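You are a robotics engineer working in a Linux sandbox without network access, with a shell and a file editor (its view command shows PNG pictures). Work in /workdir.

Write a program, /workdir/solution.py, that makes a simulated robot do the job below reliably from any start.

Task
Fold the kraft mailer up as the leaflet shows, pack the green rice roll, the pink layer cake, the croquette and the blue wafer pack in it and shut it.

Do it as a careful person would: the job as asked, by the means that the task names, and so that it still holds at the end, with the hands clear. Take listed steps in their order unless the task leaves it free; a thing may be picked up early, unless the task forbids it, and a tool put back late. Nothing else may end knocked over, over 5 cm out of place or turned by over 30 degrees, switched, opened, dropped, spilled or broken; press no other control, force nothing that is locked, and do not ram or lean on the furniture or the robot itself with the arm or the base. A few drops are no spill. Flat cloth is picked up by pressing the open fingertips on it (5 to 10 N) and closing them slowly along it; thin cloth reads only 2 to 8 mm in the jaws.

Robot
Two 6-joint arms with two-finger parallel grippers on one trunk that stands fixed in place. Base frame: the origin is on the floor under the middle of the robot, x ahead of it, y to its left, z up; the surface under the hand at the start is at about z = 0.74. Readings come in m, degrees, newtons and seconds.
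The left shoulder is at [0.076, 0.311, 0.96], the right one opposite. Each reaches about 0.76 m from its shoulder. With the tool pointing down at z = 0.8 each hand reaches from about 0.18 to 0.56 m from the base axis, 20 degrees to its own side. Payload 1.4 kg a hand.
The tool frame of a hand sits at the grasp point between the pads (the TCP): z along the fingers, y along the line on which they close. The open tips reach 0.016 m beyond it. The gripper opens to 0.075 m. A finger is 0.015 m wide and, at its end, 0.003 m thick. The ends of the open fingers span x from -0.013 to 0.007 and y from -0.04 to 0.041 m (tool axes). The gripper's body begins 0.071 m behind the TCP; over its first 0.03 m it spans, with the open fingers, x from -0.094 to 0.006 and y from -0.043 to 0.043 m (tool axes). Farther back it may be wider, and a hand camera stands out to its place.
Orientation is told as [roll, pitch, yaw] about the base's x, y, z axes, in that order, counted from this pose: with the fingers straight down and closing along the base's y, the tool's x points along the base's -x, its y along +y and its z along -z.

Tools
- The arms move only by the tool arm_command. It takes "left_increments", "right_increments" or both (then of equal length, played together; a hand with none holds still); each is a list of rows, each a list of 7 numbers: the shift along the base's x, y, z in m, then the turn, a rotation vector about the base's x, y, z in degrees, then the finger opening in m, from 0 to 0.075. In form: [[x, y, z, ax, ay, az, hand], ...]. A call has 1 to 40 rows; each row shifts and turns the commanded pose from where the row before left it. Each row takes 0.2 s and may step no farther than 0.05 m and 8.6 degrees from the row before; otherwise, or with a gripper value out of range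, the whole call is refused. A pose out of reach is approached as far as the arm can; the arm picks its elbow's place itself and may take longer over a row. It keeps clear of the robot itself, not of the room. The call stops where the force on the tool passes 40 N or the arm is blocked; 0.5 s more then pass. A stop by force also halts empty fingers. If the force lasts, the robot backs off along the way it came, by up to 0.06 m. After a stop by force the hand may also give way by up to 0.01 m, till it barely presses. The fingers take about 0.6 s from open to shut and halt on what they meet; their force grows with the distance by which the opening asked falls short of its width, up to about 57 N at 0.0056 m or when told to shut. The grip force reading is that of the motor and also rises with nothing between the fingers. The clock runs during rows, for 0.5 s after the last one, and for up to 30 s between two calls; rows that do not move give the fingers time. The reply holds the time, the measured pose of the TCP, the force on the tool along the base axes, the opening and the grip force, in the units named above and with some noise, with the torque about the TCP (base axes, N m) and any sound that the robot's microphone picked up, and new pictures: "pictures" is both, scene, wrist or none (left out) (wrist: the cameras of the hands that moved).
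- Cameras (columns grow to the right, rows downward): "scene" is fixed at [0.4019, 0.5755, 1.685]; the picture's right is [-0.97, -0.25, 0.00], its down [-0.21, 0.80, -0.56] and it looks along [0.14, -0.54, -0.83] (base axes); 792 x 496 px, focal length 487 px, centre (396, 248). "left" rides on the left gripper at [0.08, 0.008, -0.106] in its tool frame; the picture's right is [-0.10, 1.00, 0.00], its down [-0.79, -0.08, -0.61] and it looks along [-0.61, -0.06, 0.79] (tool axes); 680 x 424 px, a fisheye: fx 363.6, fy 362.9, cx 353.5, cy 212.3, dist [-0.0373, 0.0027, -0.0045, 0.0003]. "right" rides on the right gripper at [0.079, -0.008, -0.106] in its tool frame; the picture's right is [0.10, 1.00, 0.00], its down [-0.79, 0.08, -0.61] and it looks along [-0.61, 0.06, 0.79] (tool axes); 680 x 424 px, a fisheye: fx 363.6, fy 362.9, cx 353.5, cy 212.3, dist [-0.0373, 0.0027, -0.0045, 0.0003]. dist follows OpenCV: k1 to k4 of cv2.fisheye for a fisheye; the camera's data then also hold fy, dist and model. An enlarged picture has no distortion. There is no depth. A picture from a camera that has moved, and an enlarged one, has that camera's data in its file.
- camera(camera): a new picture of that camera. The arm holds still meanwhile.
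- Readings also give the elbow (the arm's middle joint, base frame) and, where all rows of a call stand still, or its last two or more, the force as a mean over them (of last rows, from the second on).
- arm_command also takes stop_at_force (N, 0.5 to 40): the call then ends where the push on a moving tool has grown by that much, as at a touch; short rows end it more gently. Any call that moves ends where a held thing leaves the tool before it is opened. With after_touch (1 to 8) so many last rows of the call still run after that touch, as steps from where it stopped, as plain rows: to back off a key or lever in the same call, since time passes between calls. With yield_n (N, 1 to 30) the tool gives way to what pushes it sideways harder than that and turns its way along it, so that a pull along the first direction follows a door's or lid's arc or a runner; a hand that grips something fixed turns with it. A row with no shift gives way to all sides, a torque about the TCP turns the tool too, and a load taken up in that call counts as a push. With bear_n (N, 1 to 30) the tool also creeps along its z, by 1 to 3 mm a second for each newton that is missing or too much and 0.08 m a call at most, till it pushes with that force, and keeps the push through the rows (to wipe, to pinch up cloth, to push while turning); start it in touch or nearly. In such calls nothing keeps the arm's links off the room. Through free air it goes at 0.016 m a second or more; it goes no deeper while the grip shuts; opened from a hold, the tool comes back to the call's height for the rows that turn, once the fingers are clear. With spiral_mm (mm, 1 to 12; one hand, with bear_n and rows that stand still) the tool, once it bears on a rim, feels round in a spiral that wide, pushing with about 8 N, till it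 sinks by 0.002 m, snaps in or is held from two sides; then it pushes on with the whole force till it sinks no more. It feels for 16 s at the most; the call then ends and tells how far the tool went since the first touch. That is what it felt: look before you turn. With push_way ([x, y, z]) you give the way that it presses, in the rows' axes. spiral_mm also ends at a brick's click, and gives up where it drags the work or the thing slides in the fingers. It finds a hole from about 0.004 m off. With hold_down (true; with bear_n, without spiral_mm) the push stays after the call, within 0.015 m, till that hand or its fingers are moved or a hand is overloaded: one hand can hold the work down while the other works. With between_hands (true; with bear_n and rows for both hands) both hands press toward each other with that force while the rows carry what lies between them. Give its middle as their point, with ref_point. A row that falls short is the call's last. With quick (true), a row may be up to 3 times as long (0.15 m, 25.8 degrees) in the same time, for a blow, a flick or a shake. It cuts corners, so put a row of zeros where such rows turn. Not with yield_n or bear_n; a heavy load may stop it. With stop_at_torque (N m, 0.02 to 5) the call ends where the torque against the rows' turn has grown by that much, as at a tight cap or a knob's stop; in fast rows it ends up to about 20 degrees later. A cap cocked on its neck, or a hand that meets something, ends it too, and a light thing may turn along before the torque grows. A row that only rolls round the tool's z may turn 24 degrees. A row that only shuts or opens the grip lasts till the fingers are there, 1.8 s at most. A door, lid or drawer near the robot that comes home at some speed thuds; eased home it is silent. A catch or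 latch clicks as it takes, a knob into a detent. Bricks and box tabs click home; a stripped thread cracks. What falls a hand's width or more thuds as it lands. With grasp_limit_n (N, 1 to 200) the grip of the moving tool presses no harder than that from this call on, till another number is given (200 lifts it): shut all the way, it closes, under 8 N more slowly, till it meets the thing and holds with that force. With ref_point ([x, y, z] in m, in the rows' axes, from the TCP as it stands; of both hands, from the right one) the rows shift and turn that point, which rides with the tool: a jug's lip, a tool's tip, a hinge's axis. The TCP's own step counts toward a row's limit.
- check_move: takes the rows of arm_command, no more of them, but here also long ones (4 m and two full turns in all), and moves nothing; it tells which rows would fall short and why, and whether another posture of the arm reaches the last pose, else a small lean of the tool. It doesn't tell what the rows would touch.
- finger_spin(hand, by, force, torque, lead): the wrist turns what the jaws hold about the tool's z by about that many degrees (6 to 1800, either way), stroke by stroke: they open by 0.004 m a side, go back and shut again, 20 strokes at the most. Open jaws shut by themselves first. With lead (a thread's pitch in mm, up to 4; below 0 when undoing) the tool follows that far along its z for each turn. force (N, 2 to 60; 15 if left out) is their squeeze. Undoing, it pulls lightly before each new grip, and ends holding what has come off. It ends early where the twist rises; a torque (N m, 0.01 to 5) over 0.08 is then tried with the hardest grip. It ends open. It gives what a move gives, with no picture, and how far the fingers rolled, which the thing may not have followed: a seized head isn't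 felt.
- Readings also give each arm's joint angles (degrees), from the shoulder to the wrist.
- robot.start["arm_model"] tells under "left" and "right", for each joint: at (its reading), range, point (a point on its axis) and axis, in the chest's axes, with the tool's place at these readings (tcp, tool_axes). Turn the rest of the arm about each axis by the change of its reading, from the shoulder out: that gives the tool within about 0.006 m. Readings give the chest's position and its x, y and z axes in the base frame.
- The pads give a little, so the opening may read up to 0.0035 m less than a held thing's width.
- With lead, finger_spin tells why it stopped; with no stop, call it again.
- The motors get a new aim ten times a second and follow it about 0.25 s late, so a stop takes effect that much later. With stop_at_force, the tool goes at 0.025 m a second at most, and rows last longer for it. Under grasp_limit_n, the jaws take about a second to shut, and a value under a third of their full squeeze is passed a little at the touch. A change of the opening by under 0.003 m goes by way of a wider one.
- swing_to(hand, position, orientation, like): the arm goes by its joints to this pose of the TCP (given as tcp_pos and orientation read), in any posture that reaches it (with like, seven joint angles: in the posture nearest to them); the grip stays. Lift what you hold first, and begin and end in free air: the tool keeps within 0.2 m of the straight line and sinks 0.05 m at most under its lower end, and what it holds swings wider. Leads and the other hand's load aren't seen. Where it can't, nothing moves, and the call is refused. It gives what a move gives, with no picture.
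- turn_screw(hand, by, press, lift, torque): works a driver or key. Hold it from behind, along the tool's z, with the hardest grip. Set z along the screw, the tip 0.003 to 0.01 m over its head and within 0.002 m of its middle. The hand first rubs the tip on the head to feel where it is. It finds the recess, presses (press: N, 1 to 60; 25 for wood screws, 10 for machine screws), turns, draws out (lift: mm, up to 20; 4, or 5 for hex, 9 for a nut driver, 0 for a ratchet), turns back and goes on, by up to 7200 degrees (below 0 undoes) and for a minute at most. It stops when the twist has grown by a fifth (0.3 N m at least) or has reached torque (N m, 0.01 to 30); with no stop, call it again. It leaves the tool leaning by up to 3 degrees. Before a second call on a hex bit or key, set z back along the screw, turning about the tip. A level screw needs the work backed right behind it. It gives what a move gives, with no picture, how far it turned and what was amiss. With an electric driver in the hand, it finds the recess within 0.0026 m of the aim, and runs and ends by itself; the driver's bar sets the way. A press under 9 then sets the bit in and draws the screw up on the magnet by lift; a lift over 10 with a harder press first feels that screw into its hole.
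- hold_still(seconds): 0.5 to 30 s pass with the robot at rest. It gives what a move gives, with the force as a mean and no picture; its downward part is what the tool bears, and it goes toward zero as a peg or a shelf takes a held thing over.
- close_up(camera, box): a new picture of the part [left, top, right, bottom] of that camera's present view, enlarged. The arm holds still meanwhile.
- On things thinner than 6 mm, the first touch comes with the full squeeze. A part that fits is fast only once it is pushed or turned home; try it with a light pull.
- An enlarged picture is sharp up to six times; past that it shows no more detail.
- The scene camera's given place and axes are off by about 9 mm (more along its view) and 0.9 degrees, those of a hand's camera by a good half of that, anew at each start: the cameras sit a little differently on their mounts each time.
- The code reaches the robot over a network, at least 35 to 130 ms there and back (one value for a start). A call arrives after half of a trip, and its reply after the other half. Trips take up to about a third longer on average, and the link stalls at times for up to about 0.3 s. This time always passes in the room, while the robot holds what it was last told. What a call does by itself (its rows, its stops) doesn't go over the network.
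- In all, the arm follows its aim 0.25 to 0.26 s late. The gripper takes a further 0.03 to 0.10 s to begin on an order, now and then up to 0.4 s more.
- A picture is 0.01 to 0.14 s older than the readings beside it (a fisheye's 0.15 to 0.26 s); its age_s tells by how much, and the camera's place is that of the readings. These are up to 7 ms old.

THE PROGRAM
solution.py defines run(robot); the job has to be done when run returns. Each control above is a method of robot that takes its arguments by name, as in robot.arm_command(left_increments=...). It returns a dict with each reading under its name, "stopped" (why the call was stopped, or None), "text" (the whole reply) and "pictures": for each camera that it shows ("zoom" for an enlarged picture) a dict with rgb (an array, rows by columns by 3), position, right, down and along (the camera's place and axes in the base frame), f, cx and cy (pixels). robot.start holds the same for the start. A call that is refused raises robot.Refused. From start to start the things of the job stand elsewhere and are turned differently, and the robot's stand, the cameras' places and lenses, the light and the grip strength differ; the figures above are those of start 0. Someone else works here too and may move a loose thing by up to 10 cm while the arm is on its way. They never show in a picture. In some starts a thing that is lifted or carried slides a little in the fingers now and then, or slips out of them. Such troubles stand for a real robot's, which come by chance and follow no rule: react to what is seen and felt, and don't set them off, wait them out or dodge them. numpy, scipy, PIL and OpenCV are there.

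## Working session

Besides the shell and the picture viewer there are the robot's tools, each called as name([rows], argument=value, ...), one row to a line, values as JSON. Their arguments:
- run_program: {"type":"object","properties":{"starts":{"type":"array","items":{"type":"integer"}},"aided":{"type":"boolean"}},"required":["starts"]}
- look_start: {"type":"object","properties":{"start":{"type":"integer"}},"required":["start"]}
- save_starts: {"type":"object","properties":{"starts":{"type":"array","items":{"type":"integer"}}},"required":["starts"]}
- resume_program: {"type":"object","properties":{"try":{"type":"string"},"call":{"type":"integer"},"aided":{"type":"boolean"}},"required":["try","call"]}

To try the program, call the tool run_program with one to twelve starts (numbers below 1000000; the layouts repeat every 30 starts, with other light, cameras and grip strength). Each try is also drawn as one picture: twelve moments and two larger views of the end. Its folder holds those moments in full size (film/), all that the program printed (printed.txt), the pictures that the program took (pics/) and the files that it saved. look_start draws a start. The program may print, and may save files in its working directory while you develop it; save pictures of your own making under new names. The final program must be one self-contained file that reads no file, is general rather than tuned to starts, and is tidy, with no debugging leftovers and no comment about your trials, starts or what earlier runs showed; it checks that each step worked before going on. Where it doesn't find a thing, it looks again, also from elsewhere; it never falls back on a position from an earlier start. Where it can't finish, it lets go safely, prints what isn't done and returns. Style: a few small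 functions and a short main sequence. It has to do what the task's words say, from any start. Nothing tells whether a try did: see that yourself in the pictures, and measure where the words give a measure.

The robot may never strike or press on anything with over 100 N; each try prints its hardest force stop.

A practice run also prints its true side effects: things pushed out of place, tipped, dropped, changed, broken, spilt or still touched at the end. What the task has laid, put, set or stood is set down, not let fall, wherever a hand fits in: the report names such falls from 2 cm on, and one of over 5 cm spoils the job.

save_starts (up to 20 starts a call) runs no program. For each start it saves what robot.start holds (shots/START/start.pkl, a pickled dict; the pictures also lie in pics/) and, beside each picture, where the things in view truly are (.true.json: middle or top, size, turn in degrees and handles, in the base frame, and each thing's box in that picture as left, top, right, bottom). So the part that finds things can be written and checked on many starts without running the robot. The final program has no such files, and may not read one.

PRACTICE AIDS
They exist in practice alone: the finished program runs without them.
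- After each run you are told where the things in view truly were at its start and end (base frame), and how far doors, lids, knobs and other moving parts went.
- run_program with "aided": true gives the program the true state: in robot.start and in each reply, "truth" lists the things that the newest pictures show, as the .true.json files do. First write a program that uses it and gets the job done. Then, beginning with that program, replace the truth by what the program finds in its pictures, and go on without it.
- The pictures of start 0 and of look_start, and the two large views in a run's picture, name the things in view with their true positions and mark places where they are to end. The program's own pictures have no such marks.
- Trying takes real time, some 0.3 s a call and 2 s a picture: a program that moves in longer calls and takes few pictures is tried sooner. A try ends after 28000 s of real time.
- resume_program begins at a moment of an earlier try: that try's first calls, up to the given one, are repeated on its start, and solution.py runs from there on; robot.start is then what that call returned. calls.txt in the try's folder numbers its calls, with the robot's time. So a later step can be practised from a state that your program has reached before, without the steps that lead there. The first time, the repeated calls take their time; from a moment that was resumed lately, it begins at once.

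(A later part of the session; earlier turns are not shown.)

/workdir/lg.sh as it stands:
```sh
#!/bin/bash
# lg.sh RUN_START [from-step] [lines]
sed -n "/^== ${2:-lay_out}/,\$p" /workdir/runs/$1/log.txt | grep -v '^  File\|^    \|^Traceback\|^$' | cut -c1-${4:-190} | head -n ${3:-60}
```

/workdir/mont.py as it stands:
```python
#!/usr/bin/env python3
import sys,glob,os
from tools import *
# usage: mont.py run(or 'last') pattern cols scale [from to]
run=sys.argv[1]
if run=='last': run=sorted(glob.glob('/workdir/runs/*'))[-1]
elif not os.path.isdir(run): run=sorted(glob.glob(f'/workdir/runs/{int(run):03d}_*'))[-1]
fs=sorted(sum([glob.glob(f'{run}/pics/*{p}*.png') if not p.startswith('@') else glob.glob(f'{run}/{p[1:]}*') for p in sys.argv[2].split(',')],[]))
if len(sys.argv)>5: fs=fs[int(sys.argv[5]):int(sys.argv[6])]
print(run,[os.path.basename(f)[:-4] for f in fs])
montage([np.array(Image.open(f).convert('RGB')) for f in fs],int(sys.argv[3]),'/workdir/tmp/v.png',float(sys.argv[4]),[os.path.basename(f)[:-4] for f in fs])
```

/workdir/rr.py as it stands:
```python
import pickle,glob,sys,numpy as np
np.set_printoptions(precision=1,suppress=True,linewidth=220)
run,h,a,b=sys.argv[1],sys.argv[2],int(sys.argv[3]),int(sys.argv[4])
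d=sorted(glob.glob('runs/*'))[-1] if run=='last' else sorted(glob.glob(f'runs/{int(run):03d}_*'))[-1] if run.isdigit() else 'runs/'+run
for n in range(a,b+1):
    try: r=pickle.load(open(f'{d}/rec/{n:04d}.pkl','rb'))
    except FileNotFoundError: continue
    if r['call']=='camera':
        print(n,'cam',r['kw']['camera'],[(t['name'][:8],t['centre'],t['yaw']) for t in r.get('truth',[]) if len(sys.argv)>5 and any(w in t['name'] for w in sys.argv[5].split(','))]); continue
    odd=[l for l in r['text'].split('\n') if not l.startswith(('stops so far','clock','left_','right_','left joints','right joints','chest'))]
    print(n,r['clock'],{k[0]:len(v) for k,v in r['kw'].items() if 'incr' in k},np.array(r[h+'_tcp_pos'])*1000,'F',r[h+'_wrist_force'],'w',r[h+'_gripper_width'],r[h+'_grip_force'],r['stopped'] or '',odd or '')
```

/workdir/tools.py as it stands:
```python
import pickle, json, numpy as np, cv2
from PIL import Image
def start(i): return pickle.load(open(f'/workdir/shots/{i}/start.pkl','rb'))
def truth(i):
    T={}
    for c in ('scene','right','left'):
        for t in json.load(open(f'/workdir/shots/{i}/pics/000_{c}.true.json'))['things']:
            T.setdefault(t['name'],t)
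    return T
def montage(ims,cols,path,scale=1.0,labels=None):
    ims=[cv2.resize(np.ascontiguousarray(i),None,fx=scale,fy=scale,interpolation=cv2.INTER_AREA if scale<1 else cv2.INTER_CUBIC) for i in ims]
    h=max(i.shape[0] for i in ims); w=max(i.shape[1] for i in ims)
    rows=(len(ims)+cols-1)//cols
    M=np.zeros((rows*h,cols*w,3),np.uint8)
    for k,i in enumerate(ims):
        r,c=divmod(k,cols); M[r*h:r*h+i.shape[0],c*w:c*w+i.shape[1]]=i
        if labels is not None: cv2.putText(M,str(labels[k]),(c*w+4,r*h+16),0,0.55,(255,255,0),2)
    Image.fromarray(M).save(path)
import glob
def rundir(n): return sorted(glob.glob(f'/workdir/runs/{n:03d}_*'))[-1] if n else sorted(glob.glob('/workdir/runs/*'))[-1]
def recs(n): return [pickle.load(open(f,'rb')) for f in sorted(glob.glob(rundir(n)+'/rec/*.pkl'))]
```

View /workdir/tmp/v.png

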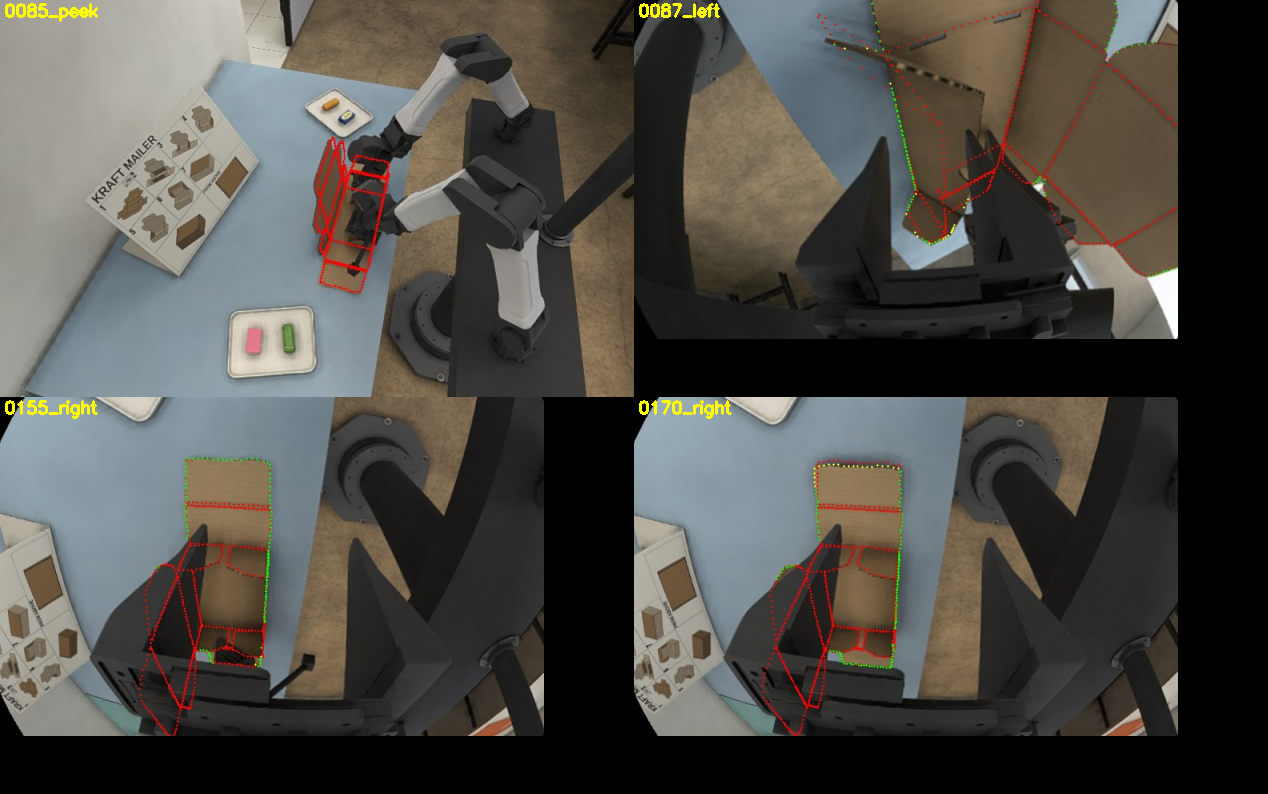

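```bash
cd /workdir; python3 rr.py 079_start11 left 160 165 | cut -c1-140; python3 rr.py 079_start11 right 163 164 | cut -c1-100; ./lg.sh 079_start11 raise_back 30 160 | grep -v scoop; python3 mont.py runs/079_start11 @ov/0145,@ov/0160_s,@film/09,@film/10 2 0.8
```

```text
160 cam scene []
161 312.2 {'r': 5} [362.2 299.3 967.9] F [-1.6, 0.4, 0.3] w 0.0748 0.0  
162 313.9 {'r': 4} [362.3 299.3 967.9] F [-2.1, -0.7, 0.2] w 0.0748 0.0  
163 315.6 {'r': 5} [362.3 299.3 968. ] F [-2.3, -0.6, -1.6] w 0.0748 0.1  
164 319.9 {'l': 18} [351.3 155.7 790.9] F [0.6, -2.4, 0.1] w 0.0397 0.1 stopped in row 18 (left hand): the force on the tool passed its limi
165 321.1 {'l': 3} [351.  155.  789.7] F [-1.9, 1.9, 4.4] w 0.0517 0.1  
163 315.6 {'r': 5} [390.1  -9.6 802.5] F [-1.7, -1.0, -0.5] w 0.0014 56.0  
164 319.9 {'l': 18} [390.4 -10.7 802.7] F [2.0, 0.1, 0.5] w 0.0014 56.4 stopped in row 18 (left hand
== raise_back 46
52 l116 0.93 E(380,-32,0) T-E(6,2,1) front 37/40
60 l126 0.96 E(380,-35,-0) T-E(7,3,0) back 17/17
64 peek E(380,-35,-0) T-E(7,3,0) back 151/17 lid -14/-1 beL -28/0 beR -28/1 | tip [ 0. 16. 28.] aim [-0. 14. 12.] F [-2.  5. 11.]
70 l115 r62 0.99 E(382,-34,-0) T-E(4,2,0) back 89/88 lid 0/1 beL -14/-10
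== turn_round 70
78 l153 0.98 E(433,50,-71) T-E(4,2,1) front 78/78 back 85/86 beR -14/-11
83 l122 r167 0.75>0.75 JUMP {'back': 30} E(435,50,-70) T-E(5,2,0)
== raise_front 83
89 r188 0.85 E(425,52,-86) T-E(3,2,1) front 89/87 back 84/114
96 peek E(425,52,-86) T-E(7,3,-0) front 165/87 back 84/114 feL -80/0 feR -81/0 | tip [-69.  -1.  24.] aim [-66.   5.  25.] F [-2. -7. 19.]
98 l75 0.96 E(425,52,-86) T-E(7,3,0) front 98/98 back 84/114 feL -46/-44 feR -46/-46
== first_ears 103
104 r186 0.85 E(427,48,-87) T-E(6,7,1) front 90/90 back 84/114
107 peek E(427,48,-87) T-E(10,15,3) back 83/114 | tip [51. 46. 16.] aim [51. 35.  7.] F [ 2. -3.  1.]
109 r180 0.77>0.92 JUMP {'y': 8, 'back': -30, 'back ear R': -98} E(429,59,-85) T-E(7,3,0)
112 peek E(429,59,-85) T-E(7,8,2) back 74/84 beR 163/-13 | tip [52. 55. 20.] aim [51. 48. 16.] F [ 3. -5.  2.]
114 r182 0.98 E(429,62,-84) T-E(6,4,0) beR 82/85
117 peek E(429,62,-84) T-E(6,3,0) feR 172/-45 | tip [ 48. -50.  25.] aim [ 51. -45.  27.] F [-2.  6. -0.]
119 r164 0.99 E(430,63,-85) T-E(5,2,1) feR 89/84
== second_ears 121
123 l176 r162 0.97 E(429,63,-83) T-E(6,1,0)
128 l178 0.96 E(430,62,-84) T-E(5,2,1)
131 peek E(430,62,-84) T-E(5,-4,-1) back 67/74 beL 172/-14 | tip [-51.  55.  19.] aim [-51.  52.  17.] F [-2. -4.  2.]
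133 l178 0.99 E(430,57,-84) T-E(5,2,0) beL 88/86
136 peek E(430,57,-84) T-E(5,2,0) feL 172/-45 | tip [-52. -48.  26.] aim [-51. -44.  27.] F [0. 3. 1.]
138 l102 0.99 E(430,57,-84) T-E(5,2,0) feL 89/85
== first_side 138
145 r174 0.74>0.92 JUMP {'back': 23} E(431,49,-85) T-E(4,9,0) back 91/116 beL 92/90
runs/079_start11 ['09_267s', '10_330s', '0145_right', '0160_scene']
```

View /workdir/tmp/v.png

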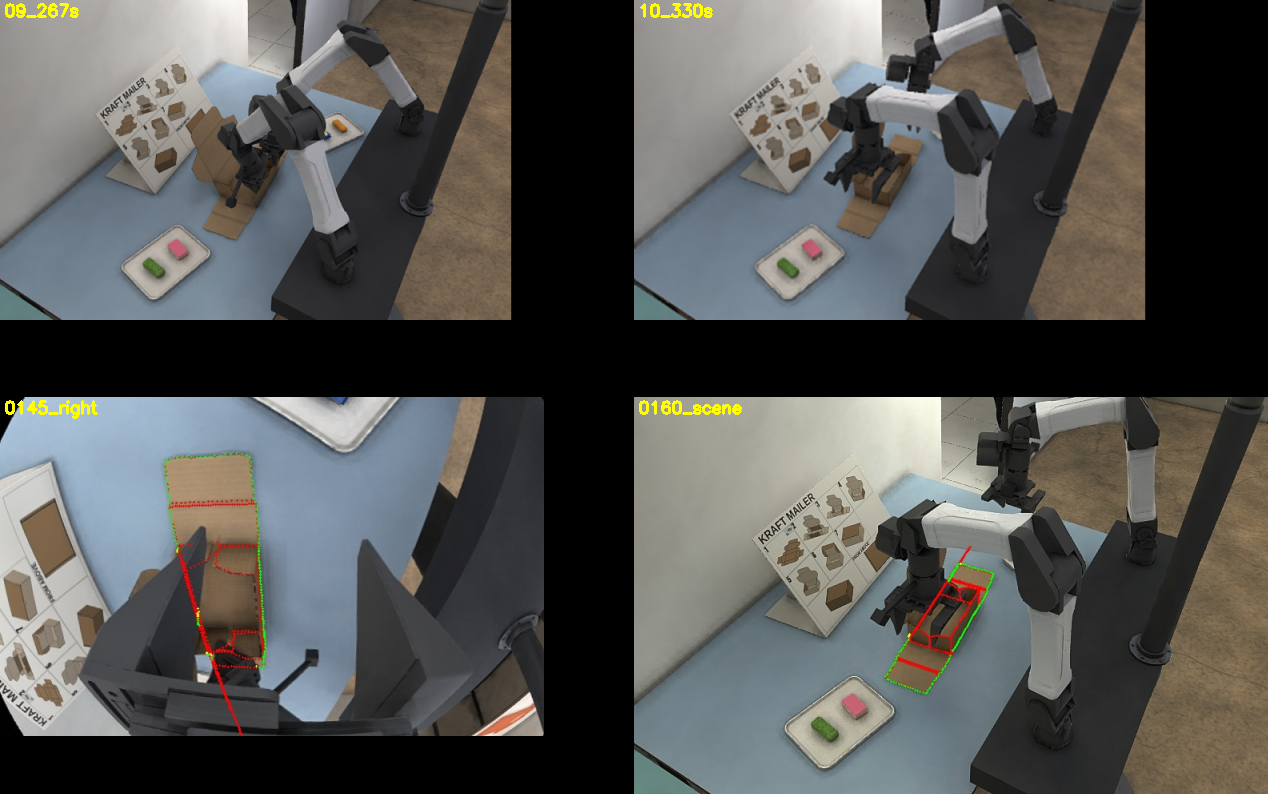

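```bash
cd /workdir; ./lg.sh 079_start0 pack 50 170 | sed 's/np.float64//g; s/array//g' | tail -44; echo; ./lg.sh 079_start29 centre_box 60 150 | sed 's/np.float64//g; s/array//g'
```

```text
== pack 216
pick green rice roll 0.06 (([500.6, 393.2, 753.5]), -66, (0.9)) [0.519, 0.379, 0.754] -67.0
pick green rice roll 0.026 (([501.3, 393.1, 753.5]), -67, (0.9)) [0.519, 0.379, 0.754] -67.0
228 l115 0.99 E(443,-5,-90) T-E(6,-3,-1)
held green rice roll 0.0277 (([ 7.3, -1.8,  6.5]), -86, (0.88))
234 l145 0.99 E(447,-5,-90) T-E(6,-6,-1)
packed green rice roll (([-38.3,  17.6,  12. ]), -89, (0.97))
pick blue wafer pack 0.06 (([ 539.1, -356.9,  753.5]), 63, (0.91)) [0.539, -0.363, 0.753] 61.0
pick blue wafer pack 0.026 (([ 537.9, -357.1,  753.5]), 63, (0.88)) [0.539, -0.363, 0.753] 61.0
247 r80 0.98 E(449,-2,-90) T-E(4,-9,-1)
held blue wafer pack 0.0318 (([ 3.3, -2.9,  6.5]), 88, (0.91))
252 r97 0.97 E(456,1,-89) T-E(5,-8,-1)
held blue wafer pack 0.0318 (([ 3.1, -2.7,  6.5]), 86, (0.92))
257 r84 0.99 E(464,7,-92) T-E(5,-9,-2)
held blue wafer pack 0.0318 (([ 2.7, -3.6,  6.5]), 90, (0.91))
262 r93 0.98 E(471,10,-92) T-E(5,-7,-2)
held blue wafer pack 0.0318 (([ 3.3, -2.9,  6.5]), 86, (0.92))
RETRY pack the blue wafer pack would not go down into the box
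274 l169 r206 s149 0.64 E(479,14,-93) T-E(5,-7,-2)
pick green rice roll 0.06 (([511.9,  27.2, 753.5]), 81, (0.94)) [0.518, 0.022, 0.752] -100.0
pick green rice roll 0.06 (([516.6,  17.9, 753.5]), 80, (0.94)) [0.524, 0.012, 0.752] -101.0
pick green rice roll 0.06 (([522.3,   9.5, 753.5]), 79, (0.95)) [0.527, 0.004, 0.753] -102.0
  MISS 286 left 0.012 [27. 79. 15. 79. 84. 46.]
  ! 287 stopped in row 17 (left hand): the force on the tool passed its limit at 40 N (the reading 
RETRY pack a hand was stopped on its way
  MISS 288 left 0.005 [28. 79. 15. 84. 80.  6.]
  ! 289 stopped in row 3 (left hand): the force on the tool passed its limit at 40 N (the readings left hand out of reach, approached as far as the arm can: row 3 (row 3:
296 l80 r5 s20 0.20>0.51 JUMP {'x': -60, 'lid': -23, 'wing R': 45} E(404,2,-84) T-E(50,15,-92) front 84/91 back 86/87 lid -1/-20 wR 0/43
pick green rice roll 0.06 (([491.8,   7.3, 753.5]), 7, (0.98)) [0.497, 0.001, 0.752] -174.0
pick green rice roll 0.026 (([488.6,   7.4, 753.5]), 7, (0.95)) [0.497, 0.001, 0.753] -174.0
308 l105 0.56>0.61 JUMP {'y': -15, 'yaw': -3} E(418,-18,-86) T-E(36,35,-90) lid -1/-20 wR 0/43
held green rice roll 0.0281 (([ 1.6, -1.4,  6.5]), -75, (0.85))
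313 l74 0.67 E(424,-26,-84) T-E(36,34,-91) lid -2/-20 wR 0/43
held green rice roll 0.0277 (([ 3.5, -1. ,  6.5]), -80, (0.82))
318 l79 0.68 E(432,-34,-83) T-E(35,33,-91) lid -1/-19 wR 0/43
held green rice roll 0.0277 (([ 2.7, -2.1,  6.5]), -79, (0.82))
323 l83 0.66 E(443,-44,-82) T-E(34,35,-91) lid -2/-19 wR 0/43
held green rice roll 0.0277 (([ 3.5, -1.1,  6.5]), -78, (0.84))
RETRY pack the green rice roll would not go down into the box
335 l78 r27 s44 0.49>0.54 JUMP {'y': 15, 'yaw': 6, 'tuck': 38} E(448,-48,-80) T-E(34,31,-91) lid -1/-25 tuck 0/46 wR 0/47
FAILED the green rice roll would not go down into the box

== centre_box 170
176 l156 r145 s97 0.67 E(445,6,-90) T-E(-2,2,0)
== pack 176
pick green rice roll 0.06 (([409.5, 372.1, 753.5]), -74, (0.95)) [0.408, 0.37, 0.754] 106.0
pick green rice roll 0.026 (([409.5, 373. , 753.5]), -73, (0.93)) [0.408, 0.37, 0.754] 106.0
188 l109 1.00 E(443,5,-90) T-E(-0,3,0)
held green rice roll 0.0277 (([ 2.9, -2.8,  6.5]), -88, (0.84))
194 l118 1.00 E(444,5,-90) T-E(0,2,0)
packed green rice roll (([-42.2,  26.1,  12. ]), -89, (0.96))
pick blue wafer pack 0.06 (([ 664.2, -449.4,  753.5]), 62, (0.84)) [0.664, -0.449, 0.753] -116.0
pick blue wafer pack 0.06 (([ 582.2, -443.6,  753.5]), 40, (0.82)) [0.584, -0.437, 0.753] -140.0
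pick blue wafer pack 0.026 (([ 579. , -444.5,  753.5]), 40, (0.78)) [0.584, -0.437, 0.753] -140.0
pick blue wafer pack 0.06 (([ 582.9, -443.1,  753.5]), 40, (0.82)) [0.585, -0.437, 0.753] -140.0
pick blue wafer pack 0.026 (([ 578.8, -444.7,  753.5]), 40, (0.79)) [0.585, -0.437, 0.753] -140.0
pick blue wafer pack 0.06 (([ 584.9, -443.4,  753.5]), 40, (0.83)) [0.585, -0.437, 0.753] -140.0
pick blue wafer pack 0.026 (([ 583.7, -444.4,  753.5]), 40, (0.82)) [0.585, -0.437, 0.753] -140.0
pick blue wafer pack 0.06 (([ 583.4, -443.6,  753.5]), 40, (0.82)) [0.586, -0.437, 0.753] -140.0
pick blue wafer pack 0.026 (([ 577.5, -446.1,  753.5]), 40, (0.77)) [0.586, -0.437, 0.753] -140.0
pick blue wafer pack 0.06 (([ 583.1, -444. ,  753.5]), 40, (0.83)) [0.586, -0.438, 0.753] -140.0
pick blue wafer pack 0.026 (([ 580.9, -445.4,  753.5]), 39, (0.79)) [0.586, -0.438, 0.753] -140.0
RETRY pack the blue wafer pack could not be packed
265 l186 r173 s87 0.65 E(446,6,-90) T-E(-2,1,0)
pick green rice roll 0.06 (([498.6, -28.1, 753.5]), 72, (0.72)) [0.499, -0.017, 0.754] 70.0
pick green rice roll 0.06 None [0.466, -0.087, 0.752] 41.0
pick green rice roll 0.06 (([470.3, -93.6, 753.5]), 41, (0.97)) [0.466, -0.089, 0.753] 40.0
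  ! 279  left hand out of reach, approached as far as the arm can: row 2 (row 2: the arm would meet the other arm; short by 0.005 m and 4.0
pick green rice roll 0.06 (([ 473.3, -101.3,  753.5]), 37, (0.95)) [0.47, -0.096, 0.753] 38.0
  ! 281  left hand out of reach, approached as far as the arm can: row 1 (row 1: the arm would meet the other arm; short by 0.044 m and 5.0
pick green rice roll 0.026 (([ 473.6, -100.3,  753.5]), 38, (0.98)) [0.47, -0.096, 0.753] 38.0
  ! 283  left hand out of reach, approached as far as the arm can: row 1 (row 1: the arm would meet the other arm; short by 0.01 m and 0.0 
  ! 284  left hand out of reach, approached as far as the arm can: row 1 (row 1: the arm would meet the other arm; short by 0.009 m and 1.0
pick green rice roll 0.06 (([ 474.3, -102.5,  753.5]), 38, (0.98)) [0.474, -0.101, 0.752] 35.0
  ! 290  left hand out of reach, approached as far as the arm can: row 15 (row 15: the arm would meet the other arm; short by 0.001 m and 6
  MISS 291 left 0.009 [ 50.  82.  15.  62.  99. -21.]
  ! 292  left hand out of reach, approached as far as the arm can: row 1 (row 1: the arm would meet the other arm; short by 0.019 m and 1.0
  ! 293  left hand out of reach, approached as far as the arm can: row 1 (row 1: the arm would meet the other arm; short by 0.009 m and 0.0
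  ! 294  left hand out of reach, approached as far as the arm can: row 1 (row 1: the arm would meet the other arm; short by 0.015 m and 1.0
RETRY pack a hand could not get to where it is needed
  ! 295  left hand out of reach, approached as far as the arm can: row 1 (row 1: the arm would meet the other arm; short by 0.003 m and 0.0
  ! 296  left hand out of reach, approached as far as the arm can: row 1 (row 1: the arm would meet the other arm; short by 0.017 m and 1.0
303 l109 r177 s93 -0.19>0.59 JUMP {'x': -22, 'y': -120, 'yaw': -60} E(425,-111,-150) T-E(-2,2,0)
pick green rice roll 0.06 (([ 485.2, -111.1,  753.5]), 32, (0.97)) [0.478, -0.107, 0.753] 32.0
  ! 309  left hand out of reach, approached as far as the arm can: row 15 (row 15: the arm would meet the other arm; short by 0.001 m and 6
  ! 311  left hand out of reach, approached as far as the arm can: row 1 (row 1: the arm would meet the other arm; short by 0.022 m and 0.0
  ! 312  left hand out of reach, approached as far as the arm can: row 1 (row 1: the arm would meet the other arm; short by 0.009 m and 0.0
  ! 313  left hand out of reach, approached as far as the arm can: row 1 (row 1: the arm would meet the other arm; short by 0.014 m and 0.0
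RETRY pack a hand could not get to where it is needed
  ! 315  left hand out of reach, approached as far as the arm can: row 1 (row 1: the arm would meet the other arm; short by 0.014 m and 1.0
322 l132 r97 s147 0.70 E(427,-114,-153) T-E(-1,1,-0)
FAILED a hand could not get to where it is needed
```

```bash
cd /workdir; ls; wc -l src/*.py; cat dev.py
```

```text
__pycache__
chk.py
dev.py
hist.py
kin.py
lg.sh
lib.py
mont.py
pics
reach.py
rooms.py
rr.py
runs
shots
solution.py
src
start0
t1.py
t10.py
t11.py
t12.py
t13.py
t14.py
t15.py
t16.py
t17.py
t2.py
t3.py
t4.py
t5.py
t6.py
t7.py
t8.py
t9.py
tmp
tools.py
vis0.py
  138 src/a_geom.py
  138 src/b_card.py
  249 src/c_belief.py
  202 src/d_rig.py
   67 src/e_find.py
   61 src/f_flat.py
  254 src/g_walls.py
  147 src/h_sides.py
  193 src/i_pack.py
  132 src/j_lid.py
   48 src/k_main.py
 1629 total
"""loads the parts of the program into one namespace"""
import glob as _g
for _f in sorted(_g.glob('/workdir/src/*.py')):
    exec(compile(open(_f).read(),_f,'exec'),globals())
np.set_printoptions(precision=1,suppress=True,linewidth=220)
def tag(r,name,key=None):
    p=dict(r['pictures'][key or name],camera=name)
    if name in HANDS: p['q']=np.radians(r[name+'_joint angles'])[Chain.JOINTS]
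    return p
def toolR(o): return Rotation.from_euler('xyz',o,degrees=True).as_matrix()@DOWN
def overlay(bel,pic,trace=True):
    im=pic['rgb'].copy(); cam,_=bel.camera(pic); card=bel.card()
    P,_,_=card.rim(); d=P-cam['position']; L=np.linalg.norm(d,axis=1)
    vis=card.hit(cam['position'],d/L[:,None])[1]>L-0.003
    for a in project(cam,P[vis&(d@cam['along']>0.02)]): cv2.circle(im,(int(a[0]),int(a[1])),1,(255,0,0),-1)
    if trace and (getattr(bel,'trace',None) or {}).get(pic['camera']):
        for a,g in zip(*bel.trace[pic['camera']][1:]): cv2.circle(im,(int(a[0]),int(a[1])),1,(0,255,0) if g else (255,255,0),-1)
    return im
import pickle,os,time
from PIL import Image
class Proxy:
    """counts calls, keeps replies and the truth, saves the state for resuming"""
    def __init__(s,robot): s.r=robot; s.start=robot.start; s.n=0; s.truth={}; s.seen={}; s.Refused=robot.Refused; s.rig=None; s.note(robot.start)
    def note(s,r):
        if r.get('pictures') and r.get('truth'):
            s.seen={t['name'].replace('kraft mailer ',''):t for t in r['truth']}; s.truth.update(s.seen)
    def __getattr__(s,k):
        if k.startswith('__'): raise AttributeError(k)
        def f(**kw):
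            r=getattr(s.r,k)(**kw); s.n+=1; s.note(r)
            os.makedirs('rec',exist_ok=True); pickle.dump(dict(r,call=k,kw=kw),open(f'rec/{s.n:04d}.pkl','wb'))
            odd=[l for l in r['text'].split('\n') if not l.startswith(('stops so far','clock','left_','right_','left joints','right joints','chest'))]
            if k not in('camera','close_up') and ([l for l in odd if not l.startswith('hardest press')] or r['stopped']): log('  !',s.n,(r['stopped'] or '')[:90],' | '.join(l for l in odd if not l.startswith(('hardest press','stopped in')))[:130])
            return r
        return f
def checkpoint(rig,name=''):
    px=rig.robot; rig.robot=None; os.makedirs('ck',exist_ok=True)
    pickle.dump((rig,px.n,px.truth),open(f'ck/{px.n}.pkl','wb')); rig.robot=px
    if name: print('== ck',px.n,name,'t=%.0f'%rig.reply['clock'])
def begin(robot,resume=None):
    px=Proxy(robot)
    if resume:
        rig,px.n,px.truth=pickle.load(open(_g.glob(f'/workdir/runs/{resume[0]:03d}_*/ck/{resume[1]}.pkl')[0],'rb')); rig.robot=px
        return rig
    return Rig(px)
def short(n): return ''.join(w[0] for w in n.split())
TRUE={'front wall':'front','back wall':'back','lid':'lid','tuck flap':'tuck'}
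for _s,_S in (('left','L'),('right','R')):
    for _a,_b in (('front ear','front ear'),('back ear','back ear'),('outer wall','outer'),('wall top','top'),('inner wall','inner'),('lid wing','wing')): TRUE[f'{_s} {_a}']=f'{_b} {_S}'
def ang(rig):
    s=rig.robot.seen; m=s.get('kraft mailer',{})
    print('    T',m.get('centre'),m.get('yaw'),m.get('tilt'),{TRUE[n]:t['now'] for n,t in s.items() if 'now' in t and abs(t['now'])>0.5})
def adopt(rig,place=False):
    """copy the true crease angles (and place) into the belief"""
    b=rig.belief
    for n,t in rig.robot.seen.items():
        if 'now' in t: b.expect(TRUE[n],t['now'],0.3)
def hold(card,yaw,*tilts):
    """tool down with the camera towards azimuth yaw of the box frame, then tilted about box axes"""
    R=spin(UP,yaw-180)@DOWN
    for ax,d in tilts: R=spin({'u':[1,0,0],'v':[0,1,0],'z':UP}[ax],d)@R
    return card.axes@R
def say(rig,h,tag=''):
    H=rig.hands[h]; c=rig.belief.card(); p,R=H.pose()
    print(rig.robot.n,tag,h[0],'tip',c.local(p),'aim',c.local(H.aim[0]),'rot',np.degrees(rotvec(R@H.aim[1].T))@c.axes,'F',H.force@c.axes,'w %.1f'%(1000*H.opening),'MISS %.3f'%H.miss if getattr(H,'miss',0)>1e-3 else '')
def see(rig,cam,use=True):
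    p=rig.picture(cam); rig.belief.trace=None
    if use=='truth': adopt(rig)
    n=rig.belief.update(p) if use else 0
    os.makedirs('ov',exist_ok=True); Image.fromarray(overlay(rig.belief,p)).save(f'ov/{rig.robot.n:04d}_{cam}.png'); checkpoint(rig)
    return p
def quickstart(robot):
    rig=begin(robot); b=rig.belief; m=rig.robot.truth['kraft mailer']
    b.x[54:57]=[*m['centre'][:2],np.radians(m['yaw'])]; b.loosen(1,0.3)
    b.update(dict(robot.start['pictures']['scene'],camera='scene'))
    rig.move({h:[(np.array([0.36,s*0.16,0.9]),spin(UP,-s*35)@DOWN,0.075)] for h,s in (('left',1),('right',-1))},rest=1)
    for h in HANDS:
        p=rig.picture(h); H=rig.hands[h]
        print(h,b.calibrate_mount(p,H.tcp,H.tool,H.opening),b.update(p))
    return rig
def zoom(rig,h,side=0,half=30):
    H=rig.hands[h]; x=353.5+side*(H.opening/2+0.0016)/0.142*363+(-6 if h=='left' else 6); y=170
    return rig.robot.close_up(camera=h,box=[int(x-half*1.6),int(y-half),int(x+half*1.6),int(y+half)])
def retruth(rig,cam):
    """look, and put the card where the truth says (mm rounding only)"""
    see(rig,cam,False); adopt(rig); ang(rig)
def line(rig,h,*names,tag=''):
    H=rig.hands[h]; c=rig.belief.card(); p,R=H.pose(); s=rig.robot.seen; inv={v:k for k,v in TRUE.items()}; m=s.get('kraft mailer',{})
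    print(rig.robot.n,tag,c.local(p),'F',(H.force@c.axes).round(),[s.get(inv[n],{}).get('now') for n in names],m.get('centre'),m.get('yaw'))
def reach(rig,h,tip,R):
    H=rig.hands[h]; q,m=H.chain.inverse(tip-TIP*R[:,2],R,H.aim_q); _,_,P,_=H.chain.forward(q)
    return 'miss %.3f q %s wrist-dist %.3f'%(m,np.degrees(q).round(),np.linalg.norm(P[3]-P[1]))
_move=Rig.move
def _ckmove(self,*a,**k):
    if isinstance(self.robot,Proxy) and hasattr(self,'reply'): checkpoint(self)
    return _move(self,*a,**k)
Rig.move=_ckmove
_picture=Rig.picture
def _ckpicture(self,*a,**k):
    if isinstance(self.robot,Proxy) and hasattr(self,'reply'): checkpoint(self)
    return _picture(self,*a,**k)
Rig.picture=_ckpicture
def est(rig): c=rig.belief.card(); print('    E',c.origin[:2]*1000,round(c.yaw,1),{k:round(v) for k,v in c.angle.items() if abs(v)>2})
def park(rig,name): rig.travel({name:(np.array([0.36,SIDE[name]*0.25,0.95]),tool_axes(UP,SIDE[name]*LEFT),0.075)})

# ---- harness for whole runs
import traceback
def log(*a):
    with open('log.txt','a') as f: print(*a,file=f)
def state(rig):
    c=rig.belief.card(); s=rig.robot.seen; m=s.get('kraft mailer'); out=[]
    out.append('E(%.0f,%.0f,%.0f)'%(*c.origin[:2]*1000,c.yaw))
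    if m: out.append('T-E(%.0f,%.0f,%.0f)'%(*(np.array(m['centre'][:2])-c.origin[:2])*1000,wrap(m['yaw']-c.yaw))+(' tilt%s'%m['tilt'] if m.get('tilt') else ''))
    T={TRUE[n]:t['now'] for n,t in s.items() if 'now' in t}; last=rig.__dict__.setdefault('last',{})
    for n in CREASES:
        t=T.get(n); e=c.angle[n]
        if t is not None and (abs(t-last.get(n,0))>2.5 or abs(t-e)>7): out.append('%s %.0f/%.0f'%(short(n) if ' ' in n else n,t,e)); last[n]=t
    return ' '.join(out)
_update=Belief.update
CUR=[None]
def _logupdate(self,pictures,unsure=()):
    self.trace={}; rig=CUR[0]
    if rig is not None:
        os.makedirs('bp',exist_ok=True); pickle.dump((self,pictures,unsure,rig.robot.truth),open(f'bp/{rig.robot.n:04d}.pkl','wb'))
    _update(self,pictures,unsure)
    if rig is not None:
        a,b,j=self.overlap; ov='%.2f'%a+('>%.2f JUMP '%b+str({k:round(v) for k,v in zip(['x','y','yaw']+CREASES,j*([1000]*2+[57.3]*17)) if v}) if j.any() else '')
        os.makedirs('ov',exist_ok=True); ns=[]
        for p in pictures:
            t=self.trace.get(p['camera']); ns.append(p['camera'][0]+str(int(t[2].sum()) if t else 0))
            Image.fromarray(overlay(self,p)).save(f'ov/{rig.robot.n:04d}_{p["camera"]}.jpg',quality=88)
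        log(rig.robot.n,*ns,ov,state(rig))
Belief.update=_logupdate
PEEK=[True]
def peek(rig,name,*more):
    if not PEEK[0]: return
    p=rig.picture('scene'); H=rig.hands[name]; c=rig.belief.card()
    os.makedirs('ov',exist_ok=True); Image.fromarray(overlay(rig.belief,p,False)).save(f'ov/{rig.robot.n:04d}_peek.jpg',quality=88)
    log(rig.robot.n,'peek',state(rig),'| tip',c.local(H.pose()[0]).round(),'aim',c.local(H.aim[0]).round(),'F',(H.force@c.axes).round(),*more)
_steer=Hand.steer
def _logsteer(self,*a):
    r=_steer(self,*a)
    if self.miss>0.003 and CUR[0] is not None and getattr(self,'told_miss',None)!=CUR[0].robot.n:
        self.told_miss=CUR[0].robot.n; log('  MISS',CUR[0].robot.n,self.name,'%.3f'%self.miss,np.degrees(self.aim_q).round())
    return r
Hand.steer=_logsteer
def whole(robot,resume=None,last=None,peeks=True):
    """resume=(run,start,step name)"""
    PEEK[0]=peeks; names=[s.__name__ for s in STEPS]; first=0
    if resume:
        px=Proxy(robot); rig,px.n,px.truth=pickle.load(open(_g.glob(f'/workdir/runs/{resume[0]:03d}_start{resume[1]}/ck/{resume[2]}.pkl')[0],'rb')); rig.robot=px; first=names.index(resume[2])
    else: rig=begin(robot)
    CUR[0]=rig
    for step in STEPS[first:names.index(last)+1 if last else None]:
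        px=rig.robot; rig.robot=None; os.makedirs('ck',exist_ok=True); pickle.dump((rig,px.n,px.truth),open(f'ck/{step.__name__}.pkl','wb')); rig.robot=px
        log('==',step.__name__,px.n)
        try:
            e=attempt(rig,step)
            if e: log('FAILED',e); print('FAILED',step.__name__,e); return
        except Exception: log(traceback.format_exc()); print('ERROR',step.__name__,traceback.format_exc()[-300:]); return
    log('== end',rig.robot.n); print('DONE')
Rig.move=_move; Rig.picture=_picture
```

```bash
cd /workdir; cat src/a_geom.py src/b_card.py
```

```text
"""Fold the kraft mailer, pack the four snacks in it and shut it.

Lengths on the mailer are in millimetres in its own frame: u along the front wall, v from the
front wall towards the lid, z up from the table. All else is in metres in the robot's base frame.
"""
import re
from contextlib import suppress

import cv2
import numpy as np
from scipy.spatial.transform import Rotation

TABLE = 0.74
HANDS = ('left', 'right')
SIDE = {'left': 1, 'right': -1}
AHEAD, LEFT, UP = np.eye(3)
DOWN = np.diag([-1.0, 1.0, -1.0])
TIP = 0.016


class Failed(Exception):
    """A step could not be brought off."""


# ---------------------------------------------------------------- geometry

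def turn(vector):
    return Rotation.from_rotvec(np.asarray(vector, float)).as_matrix()


def spin(axis, degrees):
    axis = np.asarray(axis, float)
    return turn(axis / np.linalg.norm(axis) * np.radians(degrees))


def rotvec(matrix):
    return Rotation.from_matrix(matrix).as_rotvec()


def unit(v):
    v = np.asarray(v, float)
    return v / (np.linalg.norm(v, axis=-1, keepdims=True) + 1e-12)


def wrap(degrees):
    return (degrees + 180.0) % 360.0 - 180.0


def leaning(way, degrees):
    """The direction that leans from the vertical towards a level way by so much."""
    return UP * np.cos(np.radians(degrees)) + unit(way) * np.sin(np.radians(degrees))


def tool_axes(wrist, camera):
    """The tool's axes when, seen from the fingertips, the wrist and the hand camera lie in these directions."""
    z = -unit(wrist)
    x = unit(camera - (camera @ z) * z)
    return np.array([x, np.cross(z, x), z]).T


def project(cam, points):
    d = np.asarray(points) - cam['position']
    x, y, z = d @ cam['right'], d @ cam['down'], d @ cam['along']
    if cam.get('model') == 'fisheye':
        r = np.hypot(x, y) + 1e-12
        t = np.arctan2(r, z)
        scale = t * np.polyval([*cam['dist'][::-1], 1.0], np.minimum(t * t, 2.0)) / r
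    else:
        scale = 1.0 / np.maximum(z, 1e-3)
    return np.stack([cam['cx'] + cam['f'] * x * scale, cam['cy'] + cam.get('fy', cam['f']) * y * scale], -1)


def rays(cam, pixels):
    pixels = np.asarray(pixels, float)
    x = (pixels[..., 0] - cam['cx']) / cam['f']
    y = (pixels[..., 1] - cam['cy']) / cam.get('fy', cam['f'])
    z = np.ones_like(x)
    if cam.get('model') == 'fisheye':
        t = d = np.hypot(x, y) + 1e-12
        for _ in range(8):
            t = d / np.polyval([*cam['dist'][::-1], 1.0], t * t)
        x, y, z = x / d * np.sin(t), y / d * np.sin(t), np.cos(t)
    return unit(np.stack([x, y, z], -1) @ np.array([cam['right'], cam['down'], cam['along']]))


def on_plane(cam, pixels, z):
    d = rays(cam, pixels)
    return cam['position'] + d * ((z - cam['position'][2]) / np.minimum(d[..., 2:], -1e-3))


def sample(image, pixels):
    """Bilinear values of a picture at pixel places of any shape; zero outside it."""
    xy = np.asarray(pixels, np.float32)
    flat = xy.reshape(-1, 2) - 0.5
    flat = np.concatenate([flat, np.zeros((-len(flat) % 512 or 512, 2), np.float32)]).reshape(-1, 512, 2)
    values = cv2.remap(image, flat, None, cv2.INTER_LINEAR, borderMode=cv2.BORDER_CONSTANT)
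    return values.reshape((-1,) + image.shape[2:])[:xy.size // 2].reshape(xy.shape[:-1] + image.shape[2:])


class Chain:
    """The kinematics of one arm."""
    JOINTS = [0, 1, 3, 4, 5, 6]

    def __init__(self, model, chest):
        self.zero = np.radians(model['at'])[self.JOINTS]
        self.limits = np.radians(model['range'])[self.JOINTS]
        self.limits[2, 0] = np.radians(15)
        self.points = np.array(model['point'])[self.JOINTS] + chest
        self.axes = unit(np.array(model['axis'])[self.JOINTS])
        self.tcp = np.array(model['tcp']) + chest
        self.tool = Rotation.from_matrix(np.array(model['tool_axes']).T).as_matrix()

    def forward(self, q):
        """TCP, tool axes, and a point on and the direction of each joint's axis."""
        R, t, points, axes = np.eye(3), np.zeros(3), [], []
        for point, axis, r in zip(self.points, self.axes, turn(self.axes * (q - self.zero)[:, None])):
            points.append(R @ point + t)
            axes.append(R @ axis)
            t, R = R @ (point - r @ point) + t, R @ r
        return R @ self.tcp + t, R @ self.tool, np.array(points), np.array(axes)

    def jacobian(self, q, point):
        _, _, points, axes = self.forward(q)
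        return np.vstack([np.cross(axes, point - points).T, axes.T])

    def inverse(self, p, R, q):
        """Joint angles for a pose, searched from q, and by how far they miss it."""
        for _ in range(50):
            p0, R0, points, axes = self.forward(q)
            error = np.r_[p - p0, 0.2 * rotvec(R @ R0.T)]
            if np.linalg.norm(error) < 2e-5:
                break
            J = np.vstack([np.cross(axes, p0 - points).T, 0.2 * axes.T])
            step = np.linalg.solve(J.T @ J + 1e-4 * np.eye(6), J.T @ error)
            q = np.clip(q + step * min(1.0, 0.4 / (np.abs(step).max() + 1e-12)), *self.limits.T)
        return q, np.linalg.norm(error)


# ---------------------------------------------------------------- the mailer

def mirrored(half):
    return half + [(-u, v) for u, v in half[::-1] if u]


def die_cut():
    """Each panel's parent, a point on its crease, the way it points from there, and its outline."""
    panels = {
        'base': (None, (0, 0), (0, 1), mirrored([(91.7, -58), (91.7, 58)])),
        'front': ('base', (0, -58), (0, -1),
                  mirrored([(0, -108.5), (5, -109.5), (9.2, -113.6), (11, -118.9), (89.4, -118.9), (89.4, -58)])),
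        'back': ('base', (0, 58), (0, 1), mirrored([(89.4, 58), (89.4, 120)])),
        'lid': ('back', (0, 120), (0, 1), mirrored([(83.3, 120), (83.3, 233.8)])),
        'tuck': ('lid', (0, 233.8), (0, 1),
                 mirrored([(79.5, 233.8), (79.5, 267), (78, 276.5), (72.6, 284.6), (65.9, 289.1), (58.2, 290.7)])),
    }
    ear = [(89.4, 59.7), (139, 59.7), (142.8, 64), (142.8, 101.7), (118, 115.8), (89.4, 117.8)]
    for s, side in ((-1, 'L'), (1, 'R')):
        for name, parent, outline in (
                ('front ear', 'front', [(u, -v) for u, v in ear]),
                ('back ear', 'back', ear),
                ('outer', 'base', [(91.7, -58), (153.7, -58), (153.7, 58), (91.7, 58)]),
                ('top', 'outer ' + side, [(153.7, -55.5), (158.6, -55.3), (158.6, 55.3), (153.7, 55.5)]),
                ('inner', 'top ' + side, [(158.6, -55.3), (218.2, -52.3), (218.2, -41), (220.2, -40), (220.2, -21),
                                          (218.2, -20), (218.2, 20), (220.2, 21), (220.2, 40), (218.2, 41),
                                          (218.2, 52.3), (158.6, 55.3)]),
                ('wing', 'lid', [(83.3, 122.2), (92, 123.3), (100.4, 127), (110.2, 134), (121, 145.4),
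                                 (129.2, 156.4), (137.3, 169.5), (137.3, 209.5), (83.3, 229.5)])):
            panels[f'{name} {side}'] = (parent, (s * outline[0][0], 0), (s, 0), [(s * u, v) for u, v in outline])
    return panels


PANELS = die_cut()
NAMES = list(PANELS)
CREASES = NAMES[1:]
HALF_CARD = 0.0008
HUB = (0, 56)


def rim_samples(step=6.0):
    """Points along every panel's rim in the flat blank, their outward directions, and their panels."""
    points, normals, owners = [], [], []
    for k, (_, _, _, outline) in enumerate(PANELS.values()):
        corners = np.array(outline, float)
        sense = np.sign(cv2.contourArea(corners.astype(np.float32), True))
        for a, b in zip(corners, np.roll(corners, -1, 0)):
            n = int(np.linalg.norm(b - a) / step + 0.4)
            for i in range(n):
                points.append([*(a + (b - a) * (i + 0.5) / n), 0.0])
                normals.append(sense * unit([b[1] - a[1], a[0] - b[0], 0.0]))
                owners.append(k)
    return np.array(points) / 1000, np.array(normals), np.array(owners)


def panel_map():
    """The number of the panel at each half millimetre of the flat blank, or -1."""
    image = np.full((1200, 1200), -1, np.int16)
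    for k, (_, _, _, outline) in enumerate(PANELS.values()):
        cv2.fillPoly(image, [np.round((np.array(outline) + 300) * 2).astype(np.int32)], k)
    return image


def lineage():
    """Which creases carry which panels."""
    table = np.zeros((len(NAMES), len(CREASES)), bool)
    for k, name in enumerate(NAMES):
        while name != 'base':
            table[k, CREASES.index(name)] = True
            name = PANELS[name][0]
    return table


RIM, RIM_OUT, RIM_PANEL = rim_samples()
PANEL_MAP = panel_map()
CARRIES = lineage()


class Card:
    """The mailer at a given place (x, y, yaw) with given crease angles, in radians."""

    def __init__(self, state):
        self.origin = np.array([state[0], state[1], TABLE])
        self.yaw = np.degrees(state[2])
        self.axes = turn(UP * state[2])
        self.angle = dict(zip(CREASES, np.degrees(state[3:])))
        R, t, self.pivots, self.hinges = [self.axes], [self.origin + UP * HALF_CARD], [], []
        for name, angle in zip(CREASES, state[3:]):
            parent, point, way, _ = PANELS[name]
            k = NAMES.index(parent)
            point, axis = np.array([*point, 0.0]) / 1000, np.array([way[1], -way[0], 0.0])
            r = turn(axis * angle)
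            self.pivots.append(R[k] @ point + t[k])
            self.hinges.append(R[k] @ axis)
            R.append(R[k] @ r)
            t.append(self.pivots[-1] - R[-1] @ point)
        self.R, self.t = np.array(R), np.array(t)

    def at(self, u, v, z):
        return self.origin + self.axes @ np.array([u, v, z]) / 1000

    def way(self, u, v):
        return self.axes @ unit([u, v, 0])

    def local(self, point):
        return 1000 * (point - self.origin) @ self.axes

    def near(self, x, y, yaw):
        return np.linalg.norm(self.origin[:2] - [x, y]) < 0.03 and abs(wrap(self.yaw - yaw)) < 10

    def on(self, panel, u, v, lift=0.0):
        """Where a point of the flat blank now is; lift is towards the panel's inner face."""
        k = NAMES.index(panel)
        return self.R[k] @ np.array([u, v, lift]) / 1000 + self.t[k]

    def rim(self):
        R = self.R[RIM_PANEL]
        return (np.einsum('nij,nj->ni', R, RIM) + self.t[RIM_PANEL], np.einsum('nij,nj->ni', R, RIM_OUT), R[:, :, 2])

    def hit(self, eye, directions):
        """The first panel that each ray meets (-1 for none), and how far off."""
        eyes = np.einsum('kji,kj->ki', self.R, eye - self.t)
        d = np.einsum('kji,nj->kni', self.R, directions)
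        reach = -eyes[:, None, 2] / np.where(np.abs(d[..., 2]) < 1e-9, 1e-9, d[..., 2])
        cell = np.clip((eyes[:, None, :2] + reach[..., None] * d[..., :2]) * 2000 + 600.5, 0, 1199).astype(int)
        inside = (PANEL_MAP[cell[..., 1], cell[..., 0]] == np.arange(len(NAMES))[:, None]) & (reach > 0)
        reach = np.where(inside, reach, np.inf)
        return np.where(inside.any(0), reach.argmin(0), -1), reach.min(0)

    def motion(self, points, panels):
        """How points of the given panels move with the place and with each crease."""
        J = np.zeros((len(points), 3 + len(CREASES), 3))
        J[:, 0, 0] = J[:, 1, 1] = 1.0
        J[:, 2] = np.cross(UP, points - self.origin)
        J[:, 3:] = np.cross(self.hinges, points[:, None] - np.array(self.pivots)) * CARRIES[panels][..., None]
        return J
```

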